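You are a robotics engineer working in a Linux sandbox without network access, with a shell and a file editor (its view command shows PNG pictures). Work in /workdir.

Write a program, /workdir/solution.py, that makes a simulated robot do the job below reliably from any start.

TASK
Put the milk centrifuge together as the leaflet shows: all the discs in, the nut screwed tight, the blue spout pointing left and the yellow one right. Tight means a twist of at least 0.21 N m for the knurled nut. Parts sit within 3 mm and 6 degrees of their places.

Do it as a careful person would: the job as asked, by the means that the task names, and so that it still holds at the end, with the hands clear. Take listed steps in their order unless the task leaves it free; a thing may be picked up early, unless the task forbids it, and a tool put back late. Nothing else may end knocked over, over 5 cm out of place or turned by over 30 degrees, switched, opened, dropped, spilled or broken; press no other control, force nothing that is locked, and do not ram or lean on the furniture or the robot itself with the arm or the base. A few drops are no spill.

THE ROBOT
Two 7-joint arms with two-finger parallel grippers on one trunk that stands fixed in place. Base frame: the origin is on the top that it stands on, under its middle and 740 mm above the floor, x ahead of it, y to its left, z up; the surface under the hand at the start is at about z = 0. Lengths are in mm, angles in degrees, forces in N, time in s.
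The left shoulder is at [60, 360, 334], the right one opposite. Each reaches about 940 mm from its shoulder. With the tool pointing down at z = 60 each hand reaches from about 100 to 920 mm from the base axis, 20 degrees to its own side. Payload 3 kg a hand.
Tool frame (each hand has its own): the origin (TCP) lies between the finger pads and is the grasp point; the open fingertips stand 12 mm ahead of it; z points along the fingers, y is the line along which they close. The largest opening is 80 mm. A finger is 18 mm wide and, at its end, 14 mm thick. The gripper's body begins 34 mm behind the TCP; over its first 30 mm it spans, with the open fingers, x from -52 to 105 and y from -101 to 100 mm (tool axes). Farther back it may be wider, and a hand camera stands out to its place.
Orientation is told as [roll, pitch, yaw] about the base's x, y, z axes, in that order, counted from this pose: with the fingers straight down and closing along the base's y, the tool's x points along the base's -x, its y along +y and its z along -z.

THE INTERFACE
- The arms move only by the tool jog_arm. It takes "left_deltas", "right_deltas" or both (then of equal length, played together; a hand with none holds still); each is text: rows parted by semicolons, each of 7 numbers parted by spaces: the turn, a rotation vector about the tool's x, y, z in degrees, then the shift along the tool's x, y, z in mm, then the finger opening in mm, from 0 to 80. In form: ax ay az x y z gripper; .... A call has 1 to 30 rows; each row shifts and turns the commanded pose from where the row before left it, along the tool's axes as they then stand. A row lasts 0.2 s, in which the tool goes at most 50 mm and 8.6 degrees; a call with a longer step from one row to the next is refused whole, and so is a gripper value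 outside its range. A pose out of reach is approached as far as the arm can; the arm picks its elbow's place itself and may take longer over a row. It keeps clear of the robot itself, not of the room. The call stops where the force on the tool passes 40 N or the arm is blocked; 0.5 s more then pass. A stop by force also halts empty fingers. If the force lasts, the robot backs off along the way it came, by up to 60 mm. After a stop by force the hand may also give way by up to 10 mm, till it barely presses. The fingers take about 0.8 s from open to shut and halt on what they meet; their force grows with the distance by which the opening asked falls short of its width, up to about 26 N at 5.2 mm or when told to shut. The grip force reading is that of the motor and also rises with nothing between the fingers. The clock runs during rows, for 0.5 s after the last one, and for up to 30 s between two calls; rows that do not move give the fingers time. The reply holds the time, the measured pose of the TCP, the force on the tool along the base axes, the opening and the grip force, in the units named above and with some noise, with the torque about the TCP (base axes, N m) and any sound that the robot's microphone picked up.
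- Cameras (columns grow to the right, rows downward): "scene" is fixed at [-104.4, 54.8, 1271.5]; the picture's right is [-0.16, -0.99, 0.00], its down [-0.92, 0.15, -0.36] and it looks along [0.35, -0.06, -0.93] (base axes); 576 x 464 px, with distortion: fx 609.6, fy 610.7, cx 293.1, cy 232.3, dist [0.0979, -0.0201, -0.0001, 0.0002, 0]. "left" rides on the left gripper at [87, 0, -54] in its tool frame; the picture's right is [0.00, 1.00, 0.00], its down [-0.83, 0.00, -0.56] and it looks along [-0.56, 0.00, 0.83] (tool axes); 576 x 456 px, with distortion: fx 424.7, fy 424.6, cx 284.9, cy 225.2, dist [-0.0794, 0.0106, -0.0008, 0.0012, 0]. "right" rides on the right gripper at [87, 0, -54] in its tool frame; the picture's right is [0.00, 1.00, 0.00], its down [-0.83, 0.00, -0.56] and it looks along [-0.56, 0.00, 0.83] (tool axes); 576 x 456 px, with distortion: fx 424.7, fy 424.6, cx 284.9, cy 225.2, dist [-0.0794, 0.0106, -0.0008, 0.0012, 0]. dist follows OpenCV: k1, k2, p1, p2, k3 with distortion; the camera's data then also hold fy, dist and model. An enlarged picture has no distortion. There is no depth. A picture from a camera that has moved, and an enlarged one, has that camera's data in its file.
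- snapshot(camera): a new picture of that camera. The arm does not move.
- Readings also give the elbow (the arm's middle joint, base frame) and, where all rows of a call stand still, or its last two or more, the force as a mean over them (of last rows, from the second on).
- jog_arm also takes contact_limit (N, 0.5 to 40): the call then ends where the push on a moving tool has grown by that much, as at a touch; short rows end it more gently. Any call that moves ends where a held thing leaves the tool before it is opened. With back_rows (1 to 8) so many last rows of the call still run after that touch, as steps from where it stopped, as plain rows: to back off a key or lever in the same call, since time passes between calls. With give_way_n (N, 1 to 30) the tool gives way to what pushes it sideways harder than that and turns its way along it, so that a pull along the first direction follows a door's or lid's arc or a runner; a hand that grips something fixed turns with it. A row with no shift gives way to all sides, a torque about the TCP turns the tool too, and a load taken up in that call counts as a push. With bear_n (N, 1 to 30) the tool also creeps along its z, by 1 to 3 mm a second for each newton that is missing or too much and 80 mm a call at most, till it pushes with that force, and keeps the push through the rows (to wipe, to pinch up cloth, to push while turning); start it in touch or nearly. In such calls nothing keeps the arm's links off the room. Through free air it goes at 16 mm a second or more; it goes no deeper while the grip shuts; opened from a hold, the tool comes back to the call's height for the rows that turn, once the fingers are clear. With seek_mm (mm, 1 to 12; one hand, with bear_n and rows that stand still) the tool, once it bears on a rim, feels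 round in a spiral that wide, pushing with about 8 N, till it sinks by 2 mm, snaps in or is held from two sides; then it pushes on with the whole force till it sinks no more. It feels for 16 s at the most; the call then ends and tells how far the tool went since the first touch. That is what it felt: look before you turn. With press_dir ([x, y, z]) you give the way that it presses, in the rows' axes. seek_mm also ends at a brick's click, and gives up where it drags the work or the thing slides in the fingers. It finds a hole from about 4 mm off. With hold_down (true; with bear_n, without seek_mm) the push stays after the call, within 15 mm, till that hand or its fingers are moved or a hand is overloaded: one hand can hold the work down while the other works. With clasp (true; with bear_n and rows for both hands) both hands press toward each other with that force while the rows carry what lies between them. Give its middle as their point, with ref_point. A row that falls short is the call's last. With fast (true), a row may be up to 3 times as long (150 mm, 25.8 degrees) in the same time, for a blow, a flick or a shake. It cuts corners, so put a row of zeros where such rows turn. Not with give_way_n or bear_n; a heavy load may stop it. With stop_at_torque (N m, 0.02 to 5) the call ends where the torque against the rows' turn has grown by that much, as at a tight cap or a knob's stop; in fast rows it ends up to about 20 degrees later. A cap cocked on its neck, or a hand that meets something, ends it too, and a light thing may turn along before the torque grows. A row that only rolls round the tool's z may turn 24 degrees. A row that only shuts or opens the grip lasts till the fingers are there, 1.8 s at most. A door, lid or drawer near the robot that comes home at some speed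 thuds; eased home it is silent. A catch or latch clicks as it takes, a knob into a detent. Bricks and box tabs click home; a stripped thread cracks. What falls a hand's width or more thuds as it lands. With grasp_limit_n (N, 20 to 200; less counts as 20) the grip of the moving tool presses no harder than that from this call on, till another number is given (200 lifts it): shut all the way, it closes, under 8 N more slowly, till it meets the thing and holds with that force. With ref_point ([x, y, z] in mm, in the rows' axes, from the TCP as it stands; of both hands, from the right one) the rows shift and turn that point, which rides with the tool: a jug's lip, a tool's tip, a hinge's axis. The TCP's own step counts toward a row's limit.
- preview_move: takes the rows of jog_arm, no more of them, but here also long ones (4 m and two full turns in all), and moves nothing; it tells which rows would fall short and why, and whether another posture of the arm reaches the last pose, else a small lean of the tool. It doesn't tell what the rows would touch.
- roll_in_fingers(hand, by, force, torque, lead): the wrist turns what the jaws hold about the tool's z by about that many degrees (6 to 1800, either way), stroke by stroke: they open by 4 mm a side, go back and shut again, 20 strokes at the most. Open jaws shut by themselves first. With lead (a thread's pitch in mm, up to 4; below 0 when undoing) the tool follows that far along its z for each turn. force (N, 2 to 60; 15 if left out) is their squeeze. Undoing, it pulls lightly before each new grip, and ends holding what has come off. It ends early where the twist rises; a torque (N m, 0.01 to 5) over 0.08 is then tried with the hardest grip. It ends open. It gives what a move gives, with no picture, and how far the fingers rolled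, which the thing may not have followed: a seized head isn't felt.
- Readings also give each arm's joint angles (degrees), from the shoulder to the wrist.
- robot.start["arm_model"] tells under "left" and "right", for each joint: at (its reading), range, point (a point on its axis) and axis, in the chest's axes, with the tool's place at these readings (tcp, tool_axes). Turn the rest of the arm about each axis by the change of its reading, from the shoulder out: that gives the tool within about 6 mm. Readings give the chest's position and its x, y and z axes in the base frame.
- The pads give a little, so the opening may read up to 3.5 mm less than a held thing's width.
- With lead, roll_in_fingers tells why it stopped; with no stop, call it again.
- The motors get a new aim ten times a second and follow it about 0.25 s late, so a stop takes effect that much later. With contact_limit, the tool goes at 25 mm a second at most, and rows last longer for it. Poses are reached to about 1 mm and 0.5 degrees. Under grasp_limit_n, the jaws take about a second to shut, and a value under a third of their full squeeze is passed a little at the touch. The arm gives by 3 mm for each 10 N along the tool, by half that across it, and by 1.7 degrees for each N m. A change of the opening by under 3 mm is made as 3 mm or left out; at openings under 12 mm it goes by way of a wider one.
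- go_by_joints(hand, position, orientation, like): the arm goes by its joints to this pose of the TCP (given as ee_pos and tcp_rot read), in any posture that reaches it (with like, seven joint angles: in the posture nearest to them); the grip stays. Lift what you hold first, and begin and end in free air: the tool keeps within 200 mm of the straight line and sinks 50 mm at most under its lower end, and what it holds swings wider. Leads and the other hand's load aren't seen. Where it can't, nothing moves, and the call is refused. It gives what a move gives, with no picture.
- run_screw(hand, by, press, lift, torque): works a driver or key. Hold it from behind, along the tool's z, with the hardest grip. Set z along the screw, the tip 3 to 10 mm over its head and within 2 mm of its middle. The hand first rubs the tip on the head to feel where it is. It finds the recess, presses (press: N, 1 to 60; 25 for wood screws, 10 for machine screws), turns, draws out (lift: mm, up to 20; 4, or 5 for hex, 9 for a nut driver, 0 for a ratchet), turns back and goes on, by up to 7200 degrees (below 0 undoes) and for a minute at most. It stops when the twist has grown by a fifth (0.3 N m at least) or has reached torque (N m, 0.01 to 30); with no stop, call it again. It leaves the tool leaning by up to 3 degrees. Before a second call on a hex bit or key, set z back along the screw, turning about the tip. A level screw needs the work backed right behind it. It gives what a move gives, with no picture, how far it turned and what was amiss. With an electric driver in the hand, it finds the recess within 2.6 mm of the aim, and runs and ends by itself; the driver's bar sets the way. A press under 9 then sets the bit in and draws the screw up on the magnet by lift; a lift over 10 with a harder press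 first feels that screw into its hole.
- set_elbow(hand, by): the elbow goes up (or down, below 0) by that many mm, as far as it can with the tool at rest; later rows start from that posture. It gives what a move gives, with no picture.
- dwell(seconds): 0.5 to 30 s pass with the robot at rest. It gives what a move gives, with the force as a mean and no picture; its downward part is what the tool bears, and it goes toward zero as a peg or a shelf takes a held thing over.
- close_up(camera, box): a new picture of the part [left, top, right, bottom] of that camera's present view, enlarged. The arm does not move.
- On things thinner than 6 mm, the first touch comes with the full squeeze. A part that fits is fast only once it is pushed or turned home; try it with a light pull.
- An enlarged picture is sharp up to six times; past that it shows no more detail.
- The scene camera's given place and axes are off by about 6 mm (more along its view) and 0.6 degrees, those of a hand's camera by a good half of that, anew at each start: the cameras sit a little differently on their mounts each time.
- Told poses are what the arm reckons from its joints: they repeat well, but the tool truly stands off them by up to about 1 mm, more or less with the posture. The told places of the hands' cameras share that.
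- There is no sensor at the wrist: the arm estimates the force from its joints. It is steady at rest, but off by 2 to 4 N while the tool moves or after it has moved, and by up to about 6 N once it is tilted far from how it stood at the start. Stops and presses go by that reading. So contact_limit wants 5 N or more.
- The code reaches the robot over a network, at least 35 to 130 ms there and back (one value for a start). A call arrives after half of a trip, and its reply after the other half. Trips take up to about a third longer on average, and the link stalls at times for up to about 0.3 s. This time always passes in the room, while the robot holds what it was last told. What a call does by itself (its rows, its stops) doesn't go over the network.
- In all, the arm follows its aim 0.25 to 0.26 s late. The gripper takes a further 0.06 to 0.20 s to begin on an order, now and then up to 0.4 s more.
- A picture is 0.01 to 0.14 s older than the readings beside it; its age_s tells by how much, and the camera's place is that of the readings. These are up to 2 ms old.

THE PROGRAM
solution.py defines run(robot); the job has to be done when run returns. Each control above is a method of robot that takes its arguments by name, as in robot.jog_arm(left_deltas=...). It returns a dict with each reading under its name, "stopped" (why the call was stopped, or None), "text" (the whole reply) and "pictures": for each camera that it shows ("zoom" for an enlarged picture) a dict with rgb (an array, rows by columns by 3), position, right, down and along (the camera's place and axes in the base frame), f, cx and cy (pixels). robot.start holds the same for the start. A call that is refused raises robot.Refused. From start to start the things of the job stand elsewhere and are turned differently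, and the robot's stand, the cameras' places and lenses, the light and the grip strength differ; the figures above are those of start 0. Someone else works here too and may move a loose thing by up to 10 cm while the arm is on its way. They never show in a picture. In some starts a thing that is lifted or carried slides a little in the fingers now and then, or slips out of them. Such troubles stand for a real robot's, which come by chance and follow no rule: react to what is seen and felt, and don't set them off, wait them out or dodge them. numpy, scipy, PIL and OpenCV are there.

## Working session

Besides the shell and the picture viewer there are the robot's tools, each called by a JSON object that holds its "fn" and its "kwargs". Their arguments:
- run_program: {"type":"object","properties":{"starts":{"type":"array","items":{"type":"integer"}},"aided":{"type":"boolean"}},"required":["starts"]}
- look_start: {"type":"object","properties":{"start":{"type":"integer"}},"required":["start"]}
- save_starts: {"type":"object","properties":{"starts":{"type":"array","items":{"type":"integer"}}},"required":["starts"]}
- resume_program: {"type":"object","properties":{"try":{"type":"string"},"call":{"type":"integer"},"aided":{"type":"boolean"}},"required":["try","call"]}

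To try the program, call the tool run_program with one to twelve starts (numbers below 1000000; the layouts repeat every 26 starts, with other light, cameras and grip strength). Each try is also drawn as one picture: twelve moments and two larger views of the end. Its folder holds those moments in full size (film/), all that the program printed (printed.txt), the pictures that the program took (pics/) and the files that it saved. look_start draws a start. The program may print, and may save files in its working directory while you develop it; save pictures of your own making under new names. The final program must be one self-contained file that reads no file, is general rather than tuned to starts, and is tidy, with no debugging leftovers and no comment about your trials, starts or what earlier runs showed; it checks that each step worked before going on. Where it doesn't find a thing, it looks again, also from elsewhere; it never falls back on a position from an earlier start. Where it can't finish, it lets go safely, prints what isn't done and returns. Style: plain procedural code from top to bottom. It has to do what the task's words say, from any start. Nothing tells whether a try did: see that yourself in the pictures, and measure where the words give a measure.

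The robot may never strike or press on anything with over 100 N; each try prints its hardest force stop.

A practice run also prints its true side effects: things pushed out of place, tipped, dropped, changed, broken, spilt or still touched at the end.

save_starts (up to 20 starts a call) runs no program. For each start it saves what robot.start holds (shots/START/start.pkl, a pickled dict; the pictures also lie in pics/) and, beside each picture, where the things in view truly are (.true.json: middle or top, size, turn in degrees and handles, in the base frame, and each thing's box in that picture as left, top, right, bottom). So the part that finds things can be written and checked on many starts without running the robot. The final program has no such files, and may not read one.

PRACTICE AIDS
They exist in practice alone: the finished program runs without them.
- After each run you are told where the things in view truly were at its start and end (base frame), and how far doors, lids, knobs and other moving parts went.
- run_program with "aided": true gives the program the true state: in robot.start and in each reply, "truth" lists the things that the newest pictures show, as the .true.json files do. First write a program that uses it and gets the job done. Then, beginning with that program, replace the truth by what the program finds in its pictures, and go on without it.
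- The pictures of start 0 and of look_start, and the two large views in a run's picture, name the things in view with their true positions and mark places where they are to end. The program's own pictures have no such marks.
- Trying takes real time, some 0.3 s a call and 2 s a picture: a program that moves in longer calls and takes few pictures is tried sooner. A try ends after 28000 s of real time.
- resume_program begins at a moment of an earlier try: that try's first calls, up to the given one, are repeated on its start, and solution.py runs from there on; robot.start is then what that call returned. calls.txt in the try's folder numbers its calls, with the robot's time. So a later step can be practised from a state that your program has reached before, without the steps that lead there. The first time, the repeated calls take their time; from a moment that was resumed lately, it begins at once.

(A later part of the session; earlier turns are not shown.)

{"fn": "run_program", "kwargs": {"starts": [27,35,36,37], "aided": true}}

```text
start 27: the program ran to its end; ended at 776 s after 517 calls; force stops 0; side effects: none; picture: runs/033_start27/film.png
truly, at the start (base frame, mm): bowl base middle [601.0, 213.0, 28.0], turned 103.0 degrees; rubber ring middle [530.0, 384.0, 4.0], turned -89.0 degrees; feed cone middle [399.0, 393.0, 24.0], turned -60.0 degrees; cone disc middle [290.0, 416.0, 7.0], turned 139.0 degrees; cone disc middle [313.0, 188.0, 25.0], turned -89.0 degrees; cone disc middle [315.0, 106.0, 25.0], turned -89.0 degrees; cone disc middle [316.0, 24.0, 25.0], turned -89.0 degrees; cone disc middle [393.0, 272.0, 25.0], turned -89.0 degrees; cone disc middle [395.0, 190.0, 25.0], turned -89.0 degrees; cone disc middle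 [397.0, 108.0, 25.0], turned -89.0 degrees; brass top disc middle [398.0, 26.0, 29.0], turned -89.0 degrees; bowl hood middle [506.0, 248.0, 26.0], turned -90.0 degrees; skim milk spout middle [343.0, -226.0, 26.0], turned -15.0 degrees; cream spout middle [129.0, -498.0, 19.0], turned 179.0 degrees; float chamber middle [514.0, 67.0, 21.0], turned -173.0 degrees; red float middle [295.0, -380.0, 8.0], turned -88.0 degrees
truly, at the end (base frame, mm): bowl base middle [601.0, 213.0, 28.0], turned 103.0 degrees; rubber ring middle [520.0, 365.0, 4.0], turned -87.0 degrees; feed cone middle [402.0, 381.0, 24.0], turned -60.0 degrees; cone disc middle [292.0, 371.0, 7.0], turned 140.0 degrees; cone disc middle [313.0, 189.0, 25.0], turned -90.0 degrees; cone disc middle [314.0, 103.0, 28.0], turned -92.0 degrees; cone disc middle [317.0, 24.0, 25.0], turned -83.0 degrees; cone disc middle [394.0, 272.0, 25.0], turned -91.0 degrees; cone disc middle [393.0, 188.0, 28.0], turned -90.0 degrees; cone disc middle [394.0, 94.0, 28.0], turned -55.0 degrees; brass top disc middle [395.0, 23.0, 32.0], turned -88.0 degrees; bowl hood middle [500.0, 205.0, 26.0], turned -90.0 degrees; skim milk spout middle [345.0, -228.0, 26.0], turned -35.0 degrees; cream spout middle [131.0, -498.0, 19.0], turned -150.0 degrees; float chamber middle [522.0, 47.0, 21.0], turned -171.0 degrees; red float middle [295.0, -381.0, 8.0], turned -87.0 degrees
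314|447|596 SOUND heard: thud
448|653|817 SOUND heard: thud

start 35: the program ran to its end; ended at 747 s after 540 calls; force stops 0; side effects: none; picture: runs/033_start35/film.png
truly, at the start (base frame, mm): bowl base middle [549.0, 5.0, 28.0], turned -43.0 degrees; feed cone middle [546.0, 230.0, 24.0], turned 149.0 degrees; cone disc middle [220.0, 369.0, 7.0], turned 121.0 degrees; cone disc middle [299.0, 281.0, 25.0], turned -90.0 degrees; cone disc middle [299.0, 199.0, 25.0], turned -90.0 degrees; cone disc middle [254.0, 97.0, 12.0], turned 21.0 degrees; cone disc middle [381.0, 281.0, 25.0], turned -90.0 degrees; cone disc middle [381.0, 199.0, 25.0], turned -90.0 degrees; brass top disc middle [398.0, 36.0, 11.0], turned -30.0 degrees; bowl hood middle [556.0, 349.0, 26.0], turned 34.0 degrees; skim milk spout middle [268.0, -288.0, 26.0], turned 2.0 degrees; cream spout middle [277.0, -461.0, 19.0], turned 32.0 degrees; float chamber middle [197.0, -34.0, 21.0], turned -22.0 degrees; milk bowl middle [574.0, -391.0, 36.0], turned -172.0 degrees; tap plug middle [572.0, 91.0, 41.0], turned 2.0 degrees; knurled nut middle [425.0, -465.0, 7.0], turned -7.0 degrees
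truly, at the end (base frame, mm): bowl base middle [476.0, -7.0, 28.0], turned -43.0 degrees; rubber ring middle [353.0, 464.0, 4.0], turned 94.0 degrees; feed cone middle [539.0, 226.0, 24.0], turned 150.0 degrees; cone disc middle [224.0, 363.0, 7.0], turned 122.0 degrees; cone disc middle [289.0, 277.0, 28.0], turned -67.0 degrees; cone disc middle [296.0, 199.0, 28.0], turned -94.0 degrees; cone disc middle [249.0, 97.0, 12.0], turned 26.0 degrees; cone disc middle [381.0, 364.0, 25.0], turned -90.0 degrees; cone disc middle [381.0, 192.0, 36.0], turned -115.0 degrees; cone disc middle [383.0, 177.0, 28.0], turned -97.0 degrees; brass top disc middle [394.0, 36.0, 11.0], turned -30.0 degrees; bowl hood middle [551.0, 339.0, 26.0], turned 35.0 degrees; skim milk spout middle [286.0, -287.0, 26.0], turned 3.0 degrees; cream spout middle [283.0, -430.0, 19.0], turned 26.0 degrees; float chamber middle [187.0, -38.0, 21.0], turned -23.0 degrees; red float middle [478.0, -585.0, 8.0], turned 126.0 degrees
536|741|905 SOUND heard: thud

start 36: the program ran to its end; ended at 689 s after 495 calls; force stops 0; side effects: none; picture: runs/033_start36/film.png
truly, at the start (base frame, mm): bowl base middle [549.0, -37.0, 28.0], turned 104.0 degrees; feed cone middle [618.0, 160.0, 24.0], turned 76.0 degrees; cone disc middle [324.0, 218.0, 25.0], turned -86.0 degrees; cone disc middle [211.0, 81.0, 7.0], turned -75.0 degrees; cone disc middle [337.0, 55.0, 25.0], turned -86.0 degrees; cone disc middle [293.0, -37.0, 12.0], turned -98.0 degrees; cone disc middle [406.0, 225.0, 25.0], turned -86.0 degrees; cone disc middle [413.0, 143.0, 25.0], turned -86.0 degrees; cone disc middle [419.0, 61.0, 25.0], turned -86.0 degrees; brass top disc middle [408.0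, -146.0, 11.0], turned 132.0 degrees; bowl hood middle [599.0, 64.0, 26.0], turned 95.0 degrees; skim milk spout middle [283.0, -387.0, 26.0], turned 114.0 degrees; float chamber middle [443.0, -292.0, 21.0], turned 159.0 degrees; red float middle [272.0, -592.0, 8.0], turned -118.0 degrees; milk bowl middle [468.0, -561.0, 36.0], turned -93.0 degrees; tap plug middle [551.0, -243.0, 41.0], turned 155.0 degrees
truly, at the end (base frame, mm): bowl base middle [545.0, -36.0, 28.0], turned 105.0 degrees; feed cone middle [621.0, 161.0, 24.0], turned 76.0 degrees; cone disc middle [211.0, 81.0, 7.0], turned -75.0 degrees; cone disc middle [337.0, 59.0, 25.0], turned -90.0 degrees; cone disc middle [301.0, -74.0, 11.0], turned -93.0 degrees; cone disc middle [409.0, 39.0, 28.0], turned -87.0 degrees; brass top disc middle [408.0, -146.0, 11.0], turned 133.0 degrees; bowl hood middle [622.0, 44.0, 26.0], turned 95.0 degrees; skim milk spout middle [289.0, -388.0, 26.0], turned 116.0 degrees; float chamber middle [442.0, -278.0, 21.0], turned 161.0 degrees; red float middle [226.0, -560.0, 8.0], turned -118.0 degrees; milk bowl middle [443.0, -504.0, 36.0], turned -97.0 degrees; tap plug middle [561.0, -215.0, 9.0], turned 98.0 degrees; knurled nut middle [475.0, -683.0, 7.0], turned 167.0 degrees; tap holder middle [545.0, -400.0, 11.0], turned -90.0 degrees

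start 37: the program ran to its end; ended at 1015 s after 633 calls; force stops 0; side effects: none; picture: runs/033_start37/film.png
truly, at the start (base frame, mm): bowl base middle [424.0, 50.0, 28.0], turned 77.0 degrees; rubber ring middle [519.0, 527.0, 4.0], turned 16.0 degrees; feed cone middle [553.0, 128.0, 24.0], turned 66.0 degrees; cone disc middle [268.0, 399.0, 25.0], turned -87.0 degrees; cone disc middle [272.0, 317.0, 25.0], turned -87.0 degrees; cone disc middle [299.0, 194.0, 14.0], turned -166.0 degrees; cone disc middle [346.0, 485.0, 25.0], turned -87.0 degrees; cone disc middle [350.0, 403.0, 25.0], turned -87.0 degrees; cone disc middle [354.0, 321.0, 25.0], turned -87.0 degrees; brass top disc middle [448.0, 167.0, 11.0], turned -88.0 degrees; bowl hood middle [533.0, 397.0, 26.0], turned 58.0 degrees; skim milk spout middle [248.0, -54.0, 26.0], turned -45.0 degrees; cream spout middle [231.0, -258.0, 19.0], turned -76.0 degrees; float chamber middle [408.0, -108.0, 21.0], turned -88.0 degrees; red float middle [610.0, -249.0, 8.0], turned -79.0 degrees; milk bowl middle [569.0, -398.0, 36.0], turned 66.0 degrees
truly, at the end (base frame, mm): bowl base middle [426.0, 32.0, 28.0], turned 143.0 degrees; feed cone middle [466.0, 130.0, 24.0], turned 67.0 degrees; cone disc middle [276.0, 489.0, 28.0], turned -100.0 degrees; cone disc middle [274.0, 340.0, 28.0], turned -85.0 degrees; cone disc middle [281.0, 259.0, 28.0], turned -85.0 degrees; cone disc middle [299.0, 194.0, 14.0], turned -157.0 degrees; cone disc middle [350.0, 403.0, 25.0], turned -88.0 degrees; cone disc middle [351.0, 308.0, 28.0], turned -94.0 degrees; brass top disc middle [419.0, 160.0, 11.0], turned -88.0 degrees; bowl hood middle [506.0, 374.0, 26.0], turned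 58.0 degrees; skim milk spout middle [263.0, -39.0, 26.0], turned -47.0 degrees; cream spout middle [240.0, -240.0, 19.0], turned -51.0 degrees; float chamber middle [367.0, -181.0, 21.0], turned -89.0 degrees; red float middle [618.0, -240.0, 8.0], turned -78.0 degrees; milk bowl middle [559.0, -419.0, 36.0], turned 35.0 degrees; tap plug middle [524.0, -204.0, 41.0], turned 37.0 degrees
627|1005|1191 SOUND heard: thud
```

```bash
cd /workdir; for s in 27 35 36 37; do echo == $s; grep -E "DROP|SETBACK|Error|STOPPED" runs/033_start$s/notes.txt | grep -v "left the tool" | sed -E 's/^[0-9]+\|[0-9]+\|[0-9]+ //; s/DROP //; s/\.0//g; s/\. / /g; s/ +/ /g' | cut -c1-130; done
```

```text
== 27
KeyError: 'middle'
KeyError: 'middle'
KeyError: 'middle'
KeyError: 'middle'
nut h78 c148 true None found [ 190 -608 7.] t0 0.52
KeyError: 'middle'
KeyError: 'middle'
KeyError: 'middle'
KeyError: 'middle'
KeyError: 'middle'
KeyError: 'middle'
tank h85 c298 true None found [ 469 -413 36.] t0 0.40
tap h105 c318 true None found [ 598 -515 34.] t0 0.49
KeyError: 'middle'
KeyError: 'middle'
KeyError: 'middle'
KeyError: 'middle'
KeyError: 'middle'
KeyError: 'middle'
tap h56 c474 true None found [ 602 -516 34.] t0 0.56
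tap h66 c494 true None found [ 597 -501 34.] t0 0.50
nut h54 c517 true None found [ 195 -616 7.] t0 0.53
== 35
KeyError: 'middle'
tank h48 c81 true None found [ 579 -390 40.] t0 0.40 shift True
KeyError: 'middle'
KeyError: 'middle'
KeyError: 'middle'
KeyError: 'middle'
nut h69 c212 true None found [ 416 -452 7.] t0 0.45
KeyError: 'middle'
KeyError: 'middle'
tap h50 c275 true None found [573 88 34.] t0 0.60
KeyError: 'middle'
KeyError: 'middle'
KeyError: 'middle'
KeyError: 'middle'
KeyError: 'middle'
KeyError: 'middle'
KeyError: 'middle'
KeyError: 'middle'
KeyError: 'middle'
KeyError: 'middle'
KeyError: 'middle'
nut h102 c540 true None found [ 398 -405 7.] t0 0.47
== 36
KeyError: 'middle'
KeyError: 'middle'
KeyError: 'middle'
SETBACK float the float is not where it was
KeyError: 'middle'
KeyError: 'middle'
KeyError: 'middle'
KeyError: 'middle'
KeyError: 'middle'
KeyError: 'middle'
KeyError: 'middle'
KeyError: 'middle'
KeyError: 'middle'
KeyError: 'middle'
KeyError: 'middle'
KeyError: 'middle'
KeyError: 'middle'
KeyError: 'middle'
KeyError: 'middle'
KeyError: 'middle'
== 37
KeyError: 'middle'
KeyError: 'middle'
KeyError: 'middle'
tap h75 c130 true None found [ 521 -206 34.] t0 0.54
KeyError: 'middle'
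SETBACK chamber the chamber is not where it was
SETBACK float something has been moved
KeyError: 'middle'
KeyError: 'middle'
nut h74 c282 true None found [ 250 -400 7.] t0 0.51
KeyError: 'middle'
KeyError: 'middle'
KeyError: 'middle'
KeyError: 'middle'
KeyError: 'middle'
tank h37 c411 true None found [ 565 -392 40.] t0 0.41 shift True
KeyError: 'middle'
KeyError: 'middle'
KeyError: 'middle'
KeyError: 'middle'
nut h107 c549 true None found [ 244 -390 7.] t0 0.49
tap h33 c570 true None found [ 519 -207 34.] t0 0.42
KeyError: 'middle'
tap h57 c612 true None found [ 523 -205 34.] t0 0.37
KeyError: 'middle'
```

```bash
cd /workdir && ls && wc -l src/* && cat x5.py && cat build.py && cat final.py && cat exp.py
```

```text
ba0.py
ba1.py
build.py
cal0.pkl
ed.py
exp.py
final.py
final_out.py
hard.pkl
kin.py
lab.py
look1.py
look2.py
mini.py
mont.py
nut.pkl
off.py
pics
prof.py
refine.py
runs
shots
show.py
sm.sh
solution.py
src
src_023
src_028
start0
t1.py
t10.py
t11.py
t12.py
t13.py
t14.py
t15.py
t16.py
t17.py
t18.py
t19.py
t2.py
t20.py
t21.py
t22.py
t23.py
t24.py
t25.py
t26.py
t27.py
t28.py
t29.py
t3.py
t30.py
t31.py
t32.py
t33.py
t34.py
t35.py
t36.py
t37.py
t38.py
t39.py
t4.py
t40.py
t41.py
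t42.py
t43.py
t44.py
t45.py
t46.py
t47.py
t5.py
t6.py
t7.py
t8.py
t9.py
t_survey.py
tl.py
v
x1.py
x2.py
x3.py
x4.py
x5.py
x_oracle.py
   86 src/a_head.py
  144 src/b_parts.py
  211 src/c_arm.py
  154 src/d_vision.py
  183 src/e_survey.py
  181 src/f_motion.py
  135 src/g_task.py
  387 src/h_pick.py
  373 src/i_place.py
  103 src/z_dev.py
 1957 total
TRUE={'base':'bowl base','ring':'rubber ring','cone':'feed cone','disc':'cone disc','brass disc':'brass top disc','hood':'bowl hood','nut':'knurled nut','blue spout':'skim milk spout','yellow spout':'cream spout','chamber':'float chamber','float':'red float','tank':'milk bowl','tap':'tap plug'}
def true_of(name,near):
    ts=[t['middle'] for t in now.reading.get('truth',[]) if t['name']==TRUE[name]]
    return min(ts,key=lambda m:length(np.array(m[:2])-near)) if ts else None
def drop(thing,rng):
    plans=pick_plans(thing,obstacles([thing]),True) or pick_plans(thing,obstacles([thing]),False)
    if ease_of(plans)<20: return None
    plan=approach(plans);hand=plan.hand
    set_fingers(hand,plan.opening);measure(look(hand),thing,3)
    jog(hand,raised(thing.pose@np.linalg.inv(plan.grip),clearance(thing)));measure(look(hand),thing,1)
    if not grasp(thing,hand,plan.grip,plan.span): lose(thing,'missed')
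    forget(thing);h=rng.uniform(25,110);start=tool(hand)
    jog(hand,raised(start,22),4)
    side=unit((now.machine-start)[:3,3]*(1,1,0))*max(h-55,0)*1.2+rng.normal(size=3)*(3,3,0)
    rows=rows_to(hand,pose(start[:3,3]+h*Z+side,start[:3,:3]),15)
    rows=rows+[list(rows[-1])]*2
    for k in (-1,-2,-3): rows[k]=rows[k][:6]+[plan.span+rng.uniform(3,6)]
    now.opening[hand]=rows[-1][6];play(hand,rows);play(hand,still(hand,3))
    now.held=None;now.hints=[tool(hand)[:2,3]];jog(hand,raised(tool(hand),50),8)
    return h
def run(robot):
    begin(Counted(robot));persist(survey);checkpoint()
    rng=np.random.default_rng(int(abs(robot.start['right_ee_pos'][0]*10+robot.start['left_ee_pos'][1]*1000)))
    names=list(rng.permutation(ORDER))+list(rng.permutation(['tap','tap','nut','cone','ring','hood','base','float']))
    out=[]
    for name in map(str,names):
        try:
            now.retries=0;things=[t for t in now.loose if t.name==name and not covering(t)]
            if not things: continue
            thing=max(things,key=lambda t:t.pose[2,3]*(tilt_of(t.pose)<3)+rng.random());checkpoint();note('=====',name)
            h=drop(thing,rng)
            if h is None: continue
            hint=now.hints[0];view=look_down('left' if hint[1]>0 else 'right',hint,430) or look_down('right' if hint[1]>0 else 'left',hint,430)
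            true=true_of(name,hint);f=find([view],missing(),now.loose,[rests,landings]);now.loose+=f;f=[t for t in f if t.name==name]
            line='%s h%d c%d true %s '%(name,h,CALLS[0],true)
            if not f: line+='NOT FOUND';ORDER.remove(name)
            else:
                t=f[0];line+='found %s t%d %.2f'%(apply(t.pose,PARTS[name].height/2*Z).round(),tilt_of(t.pose),t.score)
                if not at_rest(name,t.pose) or lying(t):
                    try: line+=' shift %s'%shift(t)
                    except Setback as e: line+=' SETBACK %s'%e;back_off();search(now.hints)
                elif true and length(apply(t.pose,PARTS[name].height/2*Z)-true)>8 and 'spout' not in name: line+=' OFF'
            note('DROP',line)
        except (Setback,now.robot.Refused) as e:
            note('SETBACK',name,e)
            try: back_off();search(now.hints)
            except Exception as e: note('SETBACK2',e)
        except Exception: note(traceback.format_exc())
    pickle.dump(dict(log=LOG, states=STATES, views=VIEWS), open('log.pkl', 'wb'))
"""build.py [stop_after] [run call]: writes the development solution.py"""
import sys,pickle,glob
s=''.join(open(f).read() for f in sorted(glob.glob('src/*.py')))
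a=sys.argv[1:]
s+='\n\nSTOP_AFTER = %d\n'%(int(a[0]) if a else 99)
if len(a)>1:
    st=pickle.load(open(glob.glob(f'runs/{a[1]}*/log.pkl')[0],'rb'))['states']
    s+='RESUME = (%d, %r)\n'%(int(a[2]),st[int(a[2])])
else: s+='RESUME = None\n'
open('solution.py','w').write(s)
"""final.py [out]: writes the program without the development lines"""
import sys,glob,re
out=[]
for f in sorted(glob.glob('src/*.py')):
    if 'z_dev' in f: continue
    t=''.join(l for l in open(f) if not re.match(r'\s*(note|note_reply|remember)\(',l))
    out.append(t.strip('\n'))
s='\n\n\n'.join(out)+'\n'
compile(s,'x','exec')
for i,l in enumerate(s.split('\n')):
    if len(l)>120: print('long',i+1,len(l),l[:80])
print(len(s.split('\n')),'lines')
open(sys.argv[1] if sys.argv[1:] else 'final_out.py','w').write(s)
"""exp.py RUN checkpoint file: builds an experiment that starts from a checkpoint's knowledge"""
import sys,pickle,glob
s=''.join(open(f).read() for f in sorted(glob.glob('src/*.py')))
st=pickle.load(open(f'runs/{sys.argv[1]}/log.pkl','rb'))['states']
c=max(k for k in st if k<=int(sys.argv[2]))
s+='\n\nSTOP_AFTER=99\nSTATE=%r\n'%st[c]
s+='''
def truth(hand, word):
    r=call('snapshot',camera=hand)
    return [(t['name'],t.get('middle'),t.get('turn',t.get('turned')),{k:v for k,v in t.items() if k not in ('name','middle','turn','size','box','boxes')}) for t in r.get('truth',[]) if word in t['name']]
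def run(robot):
    vars(now).update(pickle.loads(STATE));now.robot=Counted(robot);now.reading.update(robot.start);CALLS[0]=%d
    try: experiment()
    except Exception: print(traceback.format_exc()[-600:])
    pickle.dump(dict(log=LOG, states=STATES, views=VIEWS), open('log.pkl', 'wb'))
'''%int(sys.argv[2])
s+=open(sys.argv[3]).read()
open('solution.py','w').write(s)
```

```bash
cd /workdir && cat src/a_head.py src/b_parts.py src/c_arm.py
```

```text
"""Puts the milk centrifuge together.

The hand cameras are calibrated on the bolted-down machine, the table is surveyed, and then each
part in turn is measured from close by, picked up, measured again in the fingers, lowered onto
the machine by touch and checked where it sits. Lengths are in mm, angles in degrees.
"""
from contextlib import suppress
from itertools import product
from types import SimpleNamespace as Record

import cv2
import numpy as np
from scipy.spatial.transform import Rotation

HANDS = ('left', 'right')
OTHER = {'left': 'right', 'right': 'left'}
X, Y, Z = np.eye(3)

# What the program knows at the moment; run() fills it.
now = Record()


# ---------------------------------------------------------------- geometry

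def turn(axis, degrees):
    """Rotation matrices about a base axis (0, 1 or 2)."""
    a = np.radians(np.asarray(degrees, float))
    i, j = (axis + 1) % 3, (axis + 2) % 3
    R = np.zeros(a.shape + (3, 3))
    R[..., axis, axis] = 1
    R[..., i, i] = R[..., j, j] = np.cos(a)
    R[..., j, i] = np.sin(a)
    R[..., i, j] = -np.sin(a)
    return R


def spin(vector):
    return Rotation.from_rotvec(vector, degrees=True).as_matrix()


def spin_of(R):
    return Rotation.from_matrix(R).as_rotvec(degrees=True)


def pose(place, R=np.eye(3)):
    T = np.eye(4)
    T[:3, :3], T[:3, 3] = R, place
    return T


def apply(T, points):
    return np.asarray(points, float) @ T[:3, :3].T + T[:3, 3]


def raised(T, height):
    return pose(T[:3, 3] + height * Z, T[:3, :3])


def heading(degrees):
    return turn(2, degrees)[..., 0]


def yaw_of(T):
    return np.degrees(np.arctan2(T[1, 0], T[0, 0]))


def tilt_of(T):
    return np.degrees(np.arccos(min(T[2, 2], 1.0)))


def wrap(degrees, period=360):
    return (degrees + period / 2) % period - period / 2


def length(v):
    return np.linalg.norm(v, axis=-1)


def unit(v):
    return v / (length(v)[..., None] + 1e-12)


def apart(A, B):
    """The level distance between two poses."""
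    return length(A[:2, 3] - B[:2, 3])



# ---------------------------------------------------------------- the parts

CORNERS = np.array([(x, y, z) for x in (-1, 1) for y in (-1, 1) for z in (-1, 1)], float)
BAR_EDGES = np.array([(a, b) for a in range(8) for b in range(a) if length(CORNERS[a] - CORNERS[b]) == 2])


def bar(middle, slope, half, taper=0.0, coat=0.0):
    """A spout, handle or sheet that runs along x: a box, with a coat that rounds it off."""
    T, corners = pose(middle, turn(1, slope)), CORNERS * half
    corners[:, 1] -= taper * CORNERS[:, 0] * CORNERS[:, 1]
    return Record(pose=T, half=np.array(half), taper=taper, coat=coat, corners=apply(T, corners))


def shape(colour, patch, profile, bars=()):
    """A turned part, from its section as (radius, height) corners.

    Its colour shows from above on the patch: a circle (radius, height), or else some points.
    """
    profile, patch = np.array(profile, float), np.array(patch, float)
    if patch.ndim == 1:
        patch = patch[0] * heading(np.arange(0, 360, 45)) + patch[1] * Z
    radius, height = profile.max(0)
    solid = np.zeros((int(height * 4) + 4, int(radius * 4) + 4), np.uint8)
    cv2.fillPoly(solid, [np.round(profile * 4 + (0, 1)).astype(np.int32)], 1)
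    return Record(colour=colour, patch=patch, profile=profile, bars=bars, radius=radius, height=height,
                  solid=cv2.erode(solid, np.ones((3, 3))) > 0)


SPOUT = bar((75, 0, 23.5), 6, (28, 10.9, 6.8), 1.4)
PARTS = {
    'machine': shape('green', (25, 72), [
        (0, 0), (52, 0), (52, 66), (44.4, 72), (44.4, 76.8), (41, 78.6), (41, 72), (10, 72), (10, 81.6),
        (5, 81.6), (5, 156), (3.2, 158), (0, 158)]),
    'base': shape('grey', (20, 10), [
        (5.4, 0), (36, 0), (36, 6), (29.5, 6), (29.5, 8.6), (28, 10), (9.5, 10), (9.5, 54), (7.5, 56),
        (5.4, 56)]),
    'ring': shape('red', (32.7, 8), [(30, 1), (35.5, 1), (35.5, 7.3), (30.2, 7.3)]),
    'cone': shape('black', (21, 9), [
        (10, 0), (28, 0), (28, 1.6), (17, 12.8), (13.2, 12.8), (13.2, 46), (11.6, 47.5), (10, 47.5)]),
    'disc': shape('grey', (20, 11), [(29, 0), (29, 2.4), (18, 13.4), (13.6, 13.4), (13.6, 11), (17, 11)]),
    'brass disc': shape('gold', (23, 9), [
        (29, 0), (29, 2.6), (18, 13.6), (18, 22), (13.6, 22), (13.6, 11), (17, 11)]),
    'hood': shape('grey', (14, 52), [
        (5.4, 40), (36, 0), (36, 30), (22, 42), (22, 51), (20.8, 52), (5.4, 52)]),
    'nut': shape('gold', (10, 14), [(5.2, 0), (15.5, 0), (14.6, 12.9), (13.65, 14), (5.3, 14), (5.1, 13.9)]),
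    'blue spout': shape('blue', (47, 52), [
        (45.4, -1), (48.6, -1), (48.6, 50.5), (46.4, 50.7), (45.4, 49.2)], [SPOUT]),
    'yellow spout': shape('gold', (47, 38), [
        (41.4, -1), (44.5, -1), (44.5, 4.6), (48.6, 4.6), (48.6, 36.5), (46.4, 36.7), (45.4, 35.2), (45.4, 8),
        (41.4, 8)], [SPOUT]),
    'chamber': shape('grey', (22, 18), [
        (0, -1), (44.5, -1), (44.5, 4.6), (48.6, 4.6), (48.6, 40.5), (46.4, 40.7), (45.4, 39.2), (45.4, 17),
        (3, 17), (3, 31), (0, 31)]),
    'float': shape('red', (15, 16), [(4, 0), (23, 0), (24.8, 2), (24.8, 14), (22.9, 16), (6, 16), (4, 14)]),
    'tank': shape('grey', (28, 11), [
        (7.5, 0), (44.5, 0), (44.5, 5), (48.2, 5), (48.2, 9), (68.2, 31.2), (75, 72), (71.2, 72), (65, 33.8),
        (44.8, 10.8), (10.8, 10.8), (10.8, 23), (8.7, 23), (7.5, 21)]),
    'tap': shape('dark', [(x, 0, 75) for x in (-16, -8, 8, 16)] + [(0, 0, z) for z in (8, 15, 30, 45, 60)], [
        (0, 0), (6.6, 0), (6.6, 10.5), (10, 10.5), (10, 14.4), (3.7, 14.4), (3.7, 68), (0, 68)],
                 [bar((0, 0, 74), 0, (18.9, 3.7, 4), coat=3)]),
    'leaflet': shape('grey', (0, 0), [(0, 0), (0, 1)], [bar((69.5, 0, 133.5), -62.5, (150.5, 210, 0.1))]),
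}
ORDER = ['base', 'ring', 'cone'] + ['disc'] * 7 + [
    'brass disc', 'hood', 'nut', 'blue spout', 'yellow spout', 'chamber', 'float', 'tank', 'tap']
ON_PEG = 18.3  # the height of a disc's rim while it sits on a peg of the board
LEAD, STROKE, TIGHT = 1.5, 220, 0.3  # the nut's thread, one turn of the wrist, the twist (N m) to be reached
TAP_HOME, TAP_LENGTH = 196, 82
LYING = pose(6.3 * Z, turn(0, 93.5)) @ pose(-75 * Z)  # the tap on its side

# How a part is held: the fingertips' height over its foot and distance from its axis, the lean of
# the wall there, the width between the pads, and how much wider the fingers come to it.
# Then, on the machine: the height of its foot, and the height where its foot meets the guide.
FIELDS = ('tips', 'out', 'lean', 'width', 'spare', 'seat', 'entry')
HANDLING = {name: Record(**dict(zip(FIELDS, values))) for name, *values in [
    ('base', 35, 0, 0, 19, 21, 82, 158),
    ('ring', 1.6, 32.75, 0, 5.5, 16, 87.6, 92),
    ('cone', 26, 0, 0, 26.4, 20, 92, 138),
    ('disc', -1.5, 0, 0, 58, 12, 95.2, 139.5),
    ('brass disc', 14.5, 0, 0, 36, 18, 119.5, 139.5),
    ('hood', 43, 0, 0, 44, 18, 96, 118),
    ('nut', 2, 0, 0, 32, 16, 148, 158),
    ('blue spout', 36, 46.9, 0, 3.4, 16, 72, 79),
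    ('yellow spout', 23, 46.9, 0, 3.4, 16, 118, 124),
    ('chamber', 27, 46.9, 0, 3.4, 16, 150, 156),
    ('float', 7, 0, 0, 50, 16, 168, 182),
    ('tank', 56, 70.7, 8, 2.6, 17, 186, 192),
    ('tap', 67, 0, 0, 14, 20, 203, 209)]}


def inside(part, points):
    """Which points, given in the part's own frame, lie within it."""
    rows, columns = part.solid.shape
    row = np.clip(points[..., 2] * 4 + 1.5, 0, rows - 1).astype(int)
    column = np.minimum(np.hypot(points[..., 0], points[..., 1]) * 4 + 0.5, columns - 1).astype(int)
    within = part.solid[row, column]
    for piece in part.bars:
        local = apply(np.linalg.inv(piece.pose), points)
        beyond = np.abs(local) + piece.taper * local[..., :1] / piece.half[0] * Y - piece.half
        within |= length(np.maximum(beyond, 0)) + np.minimum(beyond.max(-1), 0) < piece.coat - 0.3
    return within


def hidden(part, points, eye):
    """Which points the part hides from the eye; all in the part's own frame."""
    middle, size = part.height / 2 * Z, np.hypot(part.radius, part.height / 2)
    size = max([size] + [length(piece.corners - middle).max() + piece.coat for piece in part.bars])
    rays = unit(eye - points)
    first = np.maximum(((middle - points) * rays).sum(-1) - size, 0.8)
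    steps = first[:, None] + np.arange(0, 2 * size, 1.3)
    return inside(part, points[:, None] + steps[..., None] * rays[:, None]).any(1)


def outline(part, eye):
    """Points on the edges that the eye sees of a part, and the edges' directions there."""
    points, directions, lines = [], [], []
    for (r, z), (r2, z2) in zip(part.profile, np.roll(part.profile, -1, 0)):
        if r > 0:
            angles = np.linspace(0, 360, int(np.clip(2.2 * r, 16, 72)), endpoint=False)
            points.append(r * heading(angles) + z * Z)
            directions.append(heading(angles + 90))
        if z2 > z + 5 and r > 0:
            cosine = (r + (r - r2) / (z2 - z) * (z - eye[2])) / (length(eye[:2]) + 1e-6)
            for side in (-1, 1) if abs(cosine) < 1 else ():
                out = heading(np.degrees(np.arctan2(eye[1], eye[0]) + side * np.arccos(cosine)))
                lines.append((r * out + z * Z, r2 * out + z2 * Z))
    for piece in part.bars:
        for a, b in piece.corners[BAR_EDGES]:
            aside = unit(np.cross(a - eye, b - a))
            aside *= piece.coat * np.sign(aside @ (a - piece.pose[:3, 3]))
            lines.append((a + aside, b + aside))
    for a, b in lines:
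        count = int(np.clip(length(b - a) / 3, 2, 24))
        points.append(a + (b - a) * ((np.arange(count) + 0.5) / count)[:, None])
        directions.append(np.tile(unit(b - a), (count, 1)))
    points, directions = np.vstack(points), np.vstack(directions)
    seen = ~hidden(part, points, eye)
    if part is PARTS['tap']:
        # Black all over, it shows nothing but its contour.
        rays = unit(points - eye)
        behind, aside = points + 100 * rays, 2 * unit(np.cross(rays, directions))
        seen &= ~(hidden(part, behind + aside, eye) & hidden(part, behind - aside, eye))
    return points[seen], directions[seen]

# ---------------------------------------------------------------- the arms

DOWN = np.diag([-1.0, 1.0, -1.0])
MIRROR = {'right': np.eye(3), 'left': np.diag([1.0, -1.0, 1.0])}
SHOULDER = np.array([60.0, -360.0, 334.0])
UPPER_ARM, FOREARM, WRIST = np.array([[82.5, 0, 316], [-82.5, 0, 384], [-88, 0, 207]])
RESTING = np.array([-15.0, -28, 0, 105, 0, 103, -15])
FINGER_AHEAD = 12.0
PADS = 7 * Z  # where the pads bear on a part, in the tool's frame

# Balls (link, x, y, z, radius) that cover an arm; link 6 is the tool.
BALLS = np.array(
    [(1, 0, y, 0, 58) for y in (-70, 0, 70)]
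    + [(0, 0, y, -70, 56) for y in (-35, 35)]
    + [(2, x, 0, z, 62) for x, z in ((0, 90), (0, 170), (30, 240))]
    + [(3, 0, y, 0, 60) for y in (-55, 55)]
    + [(4, 0, 0, z, 58) for z in (-290, -220)]
    + [(4, 0, y, z, 40) for y in (-80, 80) for z in (-140, -70)]
    + [(4, 0, y, 0, 52) for y in (-75, 0, 75)]
    + [(6, 0, 0, z, 47) for z in (-245, -200, -160, -125)]
    + [(6, 0, y, -120, 26) for y in (-72, 72)]
    + [(6, 0, y, z, 23) for y in (-80, -48, -16, 16, 48, 80) for z in (-55, -85)]
    + [(6, -34, y, z, 18) for y in (-12, 12) for z in (-55, -80)]
    + [(6, 88, y, -56, 19) for y in (-6, 6)] + [(6, 52, 0, -78, 14)], float)
NEAR_BALLS, FAR_BALLS = slice(0, 8), slice(12, None)
# Posts (x, y, radius, top) of which the robot keeps clear: its two feet and its mast.
ROBOT_POSTS = np.array([(x, y, r, top) for y in (-360, 360)
                        for x, r, top in ((60, 88, 250), (60, 104, 160), (-20, 110, 140))]
                       + [(-45, 0, 60, 1300), (0, 0, 75, 120)], float)


def pointing(yaw, pitch=0.0):
    """The tool's axes with the fingers down; a pitch swings them toward the camera's side."""
    return turn(2, yaw) @ turn(1, pitch) @ DOWN


def links(hand, q):
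    """The origins and axes of the seven links for joint angles q (..., 7)."""
    q = np.asarray(q, float)
    R = [turn(2, q[..., 0])]
    for k in range(1, 7):
        R.append(R[-1] @ turn(1 if k % 2 else 2, q[..., k]))
    shoulder = np.broadcast_to(SHOULDER, q.shape[:-1] + (3,))
    elbow = shoulder + R[2] @ UPPER_ARM
    wrist = elbow + R[3] @ FOREARM
    origins = [shoulder, shoulder, shoulder, elbow, wrist, wrist, wrist + R[5] @ WRIST]
    M = MIRROR[hand]
    return np.stack(origins, -2) @ M, M @ np.stack(R, -3) @ M


def tool_at(hand, q):
    origins, axes = links(hand, q)
    return pose(origins[6], axes[6])


def postures(hand, T, last=np.arange(-204.0, 116, 5)):
    """All joint angles that put the tool at T, for the given angles of the last joint."""
    M = MIRROR[hand]
    R6 = M @ T[:3, :3] @ M @ turn(2, -last)
    reach = M @ T[:3, 3] - R6 @ WRIST - SHOULDER
    a, b = length(UPPER_ARM), length(FOREARM)
    bend = np.arctan2(UPPER_ARM[0], UPPER_ARM[2]) - np.arctan2(FOREARM[0], FOREARM[2])
    found = []
    with np.errstate(invalid='ignore'):
        q4 = np.degrees(np.arccos((length(reach) ** 2 - a * a - b * b) / (2 * a * b)) + bend)
        d4, d6 = turn(1, -q4) @ UPPER_ARM + FOREARM, np.einsum('nji,nj->ni', R6, reach)
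        twist = np.arcsin(-d6[:, 1] / d4[:, 0])
    for q5 in (twist, np.copysign(np.pi, twist) - twist):
        q6 = np.arctan2(d4[:, 0] * np.cos(q5), d4[:, 2]) - np.arctan2(d6[:, 0], d6[:, 2])
        q5, q6 = np.degrees(q5), wrap(np.degrees(q6) - 80) + 80
        R3 = R6 @ turn(1, -q6) @ turn(2, -q5) @ turn(1, -q4)
        for s in (1, -1):
            shoulder = [np.arctan2(s * R3[:, 1, 2], s * R3[:, 0, 2]),
                        s * np.arccos(np.clip(R3[:, 2, 2], -1, 1)),
                        np.arctan2(s * R3[:, 2, 1], -s * R3[:, 2, 0])]
            found.append(np.column_stack([*np.degrees(shoulder), q4, q5, q6, last]))
    q = np.vstack(found)
    return q[slack(q) > 0.5]


def slack(q):
    """How far the joints are from their ends."""
    return np.minimum(q - now.limits[:, 0], now.limits[:, 1] - q).min(-1)


def arm_balls(hand, q, extra=np.zeros((0, 4))):
    """The middles and radii of the balls round an arm and round what rides on its tool."""
    table = np.vstack([BALLS, np.column_stack([np.full(len(extra), 6), extra])])
    origins, axes = links(hand, q)
    link = table[:, 0].astype(int)
    middles = origins[..., link, :] + np.einsum('...kij,kj->...ki', axes[..., link, :, :], table[:, 1:4])
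    return middles, table[:, 4]


def finger_balls(opening):
    return np.array([(x, side * (opening / 2 + y), z, r) for side in (-1, 1) for x in (-4.5, 4.5)
                     for y, z, r in ((4, 7, 5), (10, 7, 5), (7, -2, 7), (12, -14, 8), (18, -26, 9))])


def post_gaps(middles, radii, posts):
    """The least gap between any ball and any upright post (x, y, radius, top)."""
    middles, posts = middles.astype(np.float32), posts.astype(np.float32)
    side = np.hypot(middles[..., 0, None] - posts[:, 0], middles[..., 1, None] - posts[:, 1]) - posts[:, 2]
    above = middles[..., 2, None] - posts[:, 3]
    gap = np.hypot(np.maximum(side, 0), np.maximum(above, 0)) + np.minimum(np.maximum(side, above), 0)
    return (gap.min(-1) - radii).min(-1)


def ball_gaps(middles, radii, others, other_radii):
    gap = length(middles[..., :, None, :] - others[..., None, :, :]) - other_radii
    return (gap.min(-1) - radii).min(-1)


def robot_gap(hand, middles, radii, other):
    """The least gap between an arm and the rest of the robot, with the other arm's joints given."""
    far, far_radii = middles[..., FAR_BALLS, :], radii[FAR_BALLS]
    others = arm_balls(OTHER[hand], other, np.array([(0, y, -10, 26) for y in (-48, 0, 48)]))
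    return np.minimum.reduce([
        ball_gaps(far, far_radii, middles[..., NEAR_BALLS, :], radii[NEAR_BALLS]) - 14,
        ball_gaps(middles[..., 5:, :], radii[5:], *others) - 14,
        post_gaps(middles[..., 6:, :], radii[6:], ROBOT_POSTS)])


def room_gap(middles, radii, posts):
    """The least gap between balls and the walls, the leaflet and the given posts."""
    gap = post_gaps(middles, radii, posts)
    for planes in now.solids:
        outside = (middles @ planes[:, :3].T - planes[:, 3]).max(-1)
        gap = np.minimum(gap, (outside - radii).min(-1))
    return gap


def gaps(hand, q, extra, posts, other=None):
    """For each posture: its gaps to the robot, to the room and to the table top."""
    middles, radii = arm_balls(hand, q, extra)
    moving, moving_radii = middles[..., 6:, :], radii[6:]
    other = joints(OTHER[hand]) if other is None else other
    return np.stack([robot_gap(hand, middles, radii, other), room_gap(moving, moving_radii, posts),
                     (moving[..., 2] - moving_radii).min(-1)], -1)


def way(hand, goal, extra, posts):
    """Postures that lead from the present one to the goal in straight joint moves, or None.

    The way keeps a wide berth, and stays above all loose things, except near its two ends.
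    """
    ends = np.array([joints(hand), goal])
    end_gaps, end_tools = gaps(hand, ends, extra, posts), links(hand, ends)[0][:, 6]
    note(*['   end gaps', end_gaps.ravel()] * int(end_gaps[:, 1].min() < 0))

    def clear(a, b):
        q = np.linspace(a, b, int(np.abs(b - a).max() / 2.5) + 2)
        tools = links(hand, q)[0][:, 6]
        ramps = end_gaps - (1, 3, 3) + length(tools[:, None] - end_tools)[..., None] * (0.03, 0.1, 0.25)
        need = np.minimum(ramps.min(1), (8, 30, 105))
        return all(np.all(gaps(hand, q[k::3], extra, posts) >= need[k::3]) for k in range(min(3, len(q))))

    def shortened(route):
        short = [route[0]]
        while len(route) > 1:
            far = next(k for k in range(len(route) - 1, 0, -1) if k == 1 or clear(route[0], route[k]))
            short.append(route[far])
            route = route[far:]
        return short[1:]

    def above(q, height):
        options = postures(hand, raised(tool_at(hand, q), height), q[6] + np.arange(-12.0, 13, 3))
        return options[length(options - q).argmin()] if len(options) else q

    if clear(*ends):
        return [goal]
    for height in (60, 130, 220, 320):
        top = end_tools[:, 2].min() + height
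        route = [ends[0], *(above(q, max(top - p[2], 20)) for q, p in zip(ends, end_tools)), goal]
        if all(clear(a, b) for a, b in zip(route, route[1:])):
            return shortened(route)

    # Two trees of postures grow from the ends until they see each other.
    trees, parents = [[ends[0]], [goal]], [[None], [None]]
    low = np.maximum(ends.min(0) - (40, 40, 40, 60, 60, 50, 30), now.limits[:, 0] + 4)
    high = np.minimum(ends.max(0) + (40, 40, 40, 15, 60, 50, 30), now.limits[:, 1] - 4)
    for step in range(1500):
        side = step % 2
        aim = now.dice.uniform(low, high)
        near = length(np.array(trees[side]) - aim).argmin()
        start = trees[side][near]
        new = start + (aim - start) * min(1, now.dice.uniform(15, 70) / length(aim - start))
        if not clear(start, new):
            continue
        trees[side].append(new)
        parents[side].append(near)
        match = length(np.array(trees[1 - side]) - new).argmin()
        if clear(new, trees[1 - side][match]):
            halves = [[], []]
            for s, k in ((side, len(trees[side]) - 1), (1 - side, match)):
                while k is not None:
                    halves[s].append(trees[s][k])
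                    k = parents[s][k]
            return shortened(halves[0][::-1] + halves[1])
    return None


def pieces(hand, a, b):
    """Splits a joint move until the tool's path is nearly straight in each piece."""
    path = links(hand, np.linspace(a, b, 15))[0][:, 6]
    line = np.linspace(path[0], path[-1], 15)
    if length(path - line).max() < 130 and path[:, 2].min() > line[:, 2].min() - 30:
        return [b]
    return pieces(hand, a, (a + b) / 2) + pieces(hand, (a + b) / 2, b)
```

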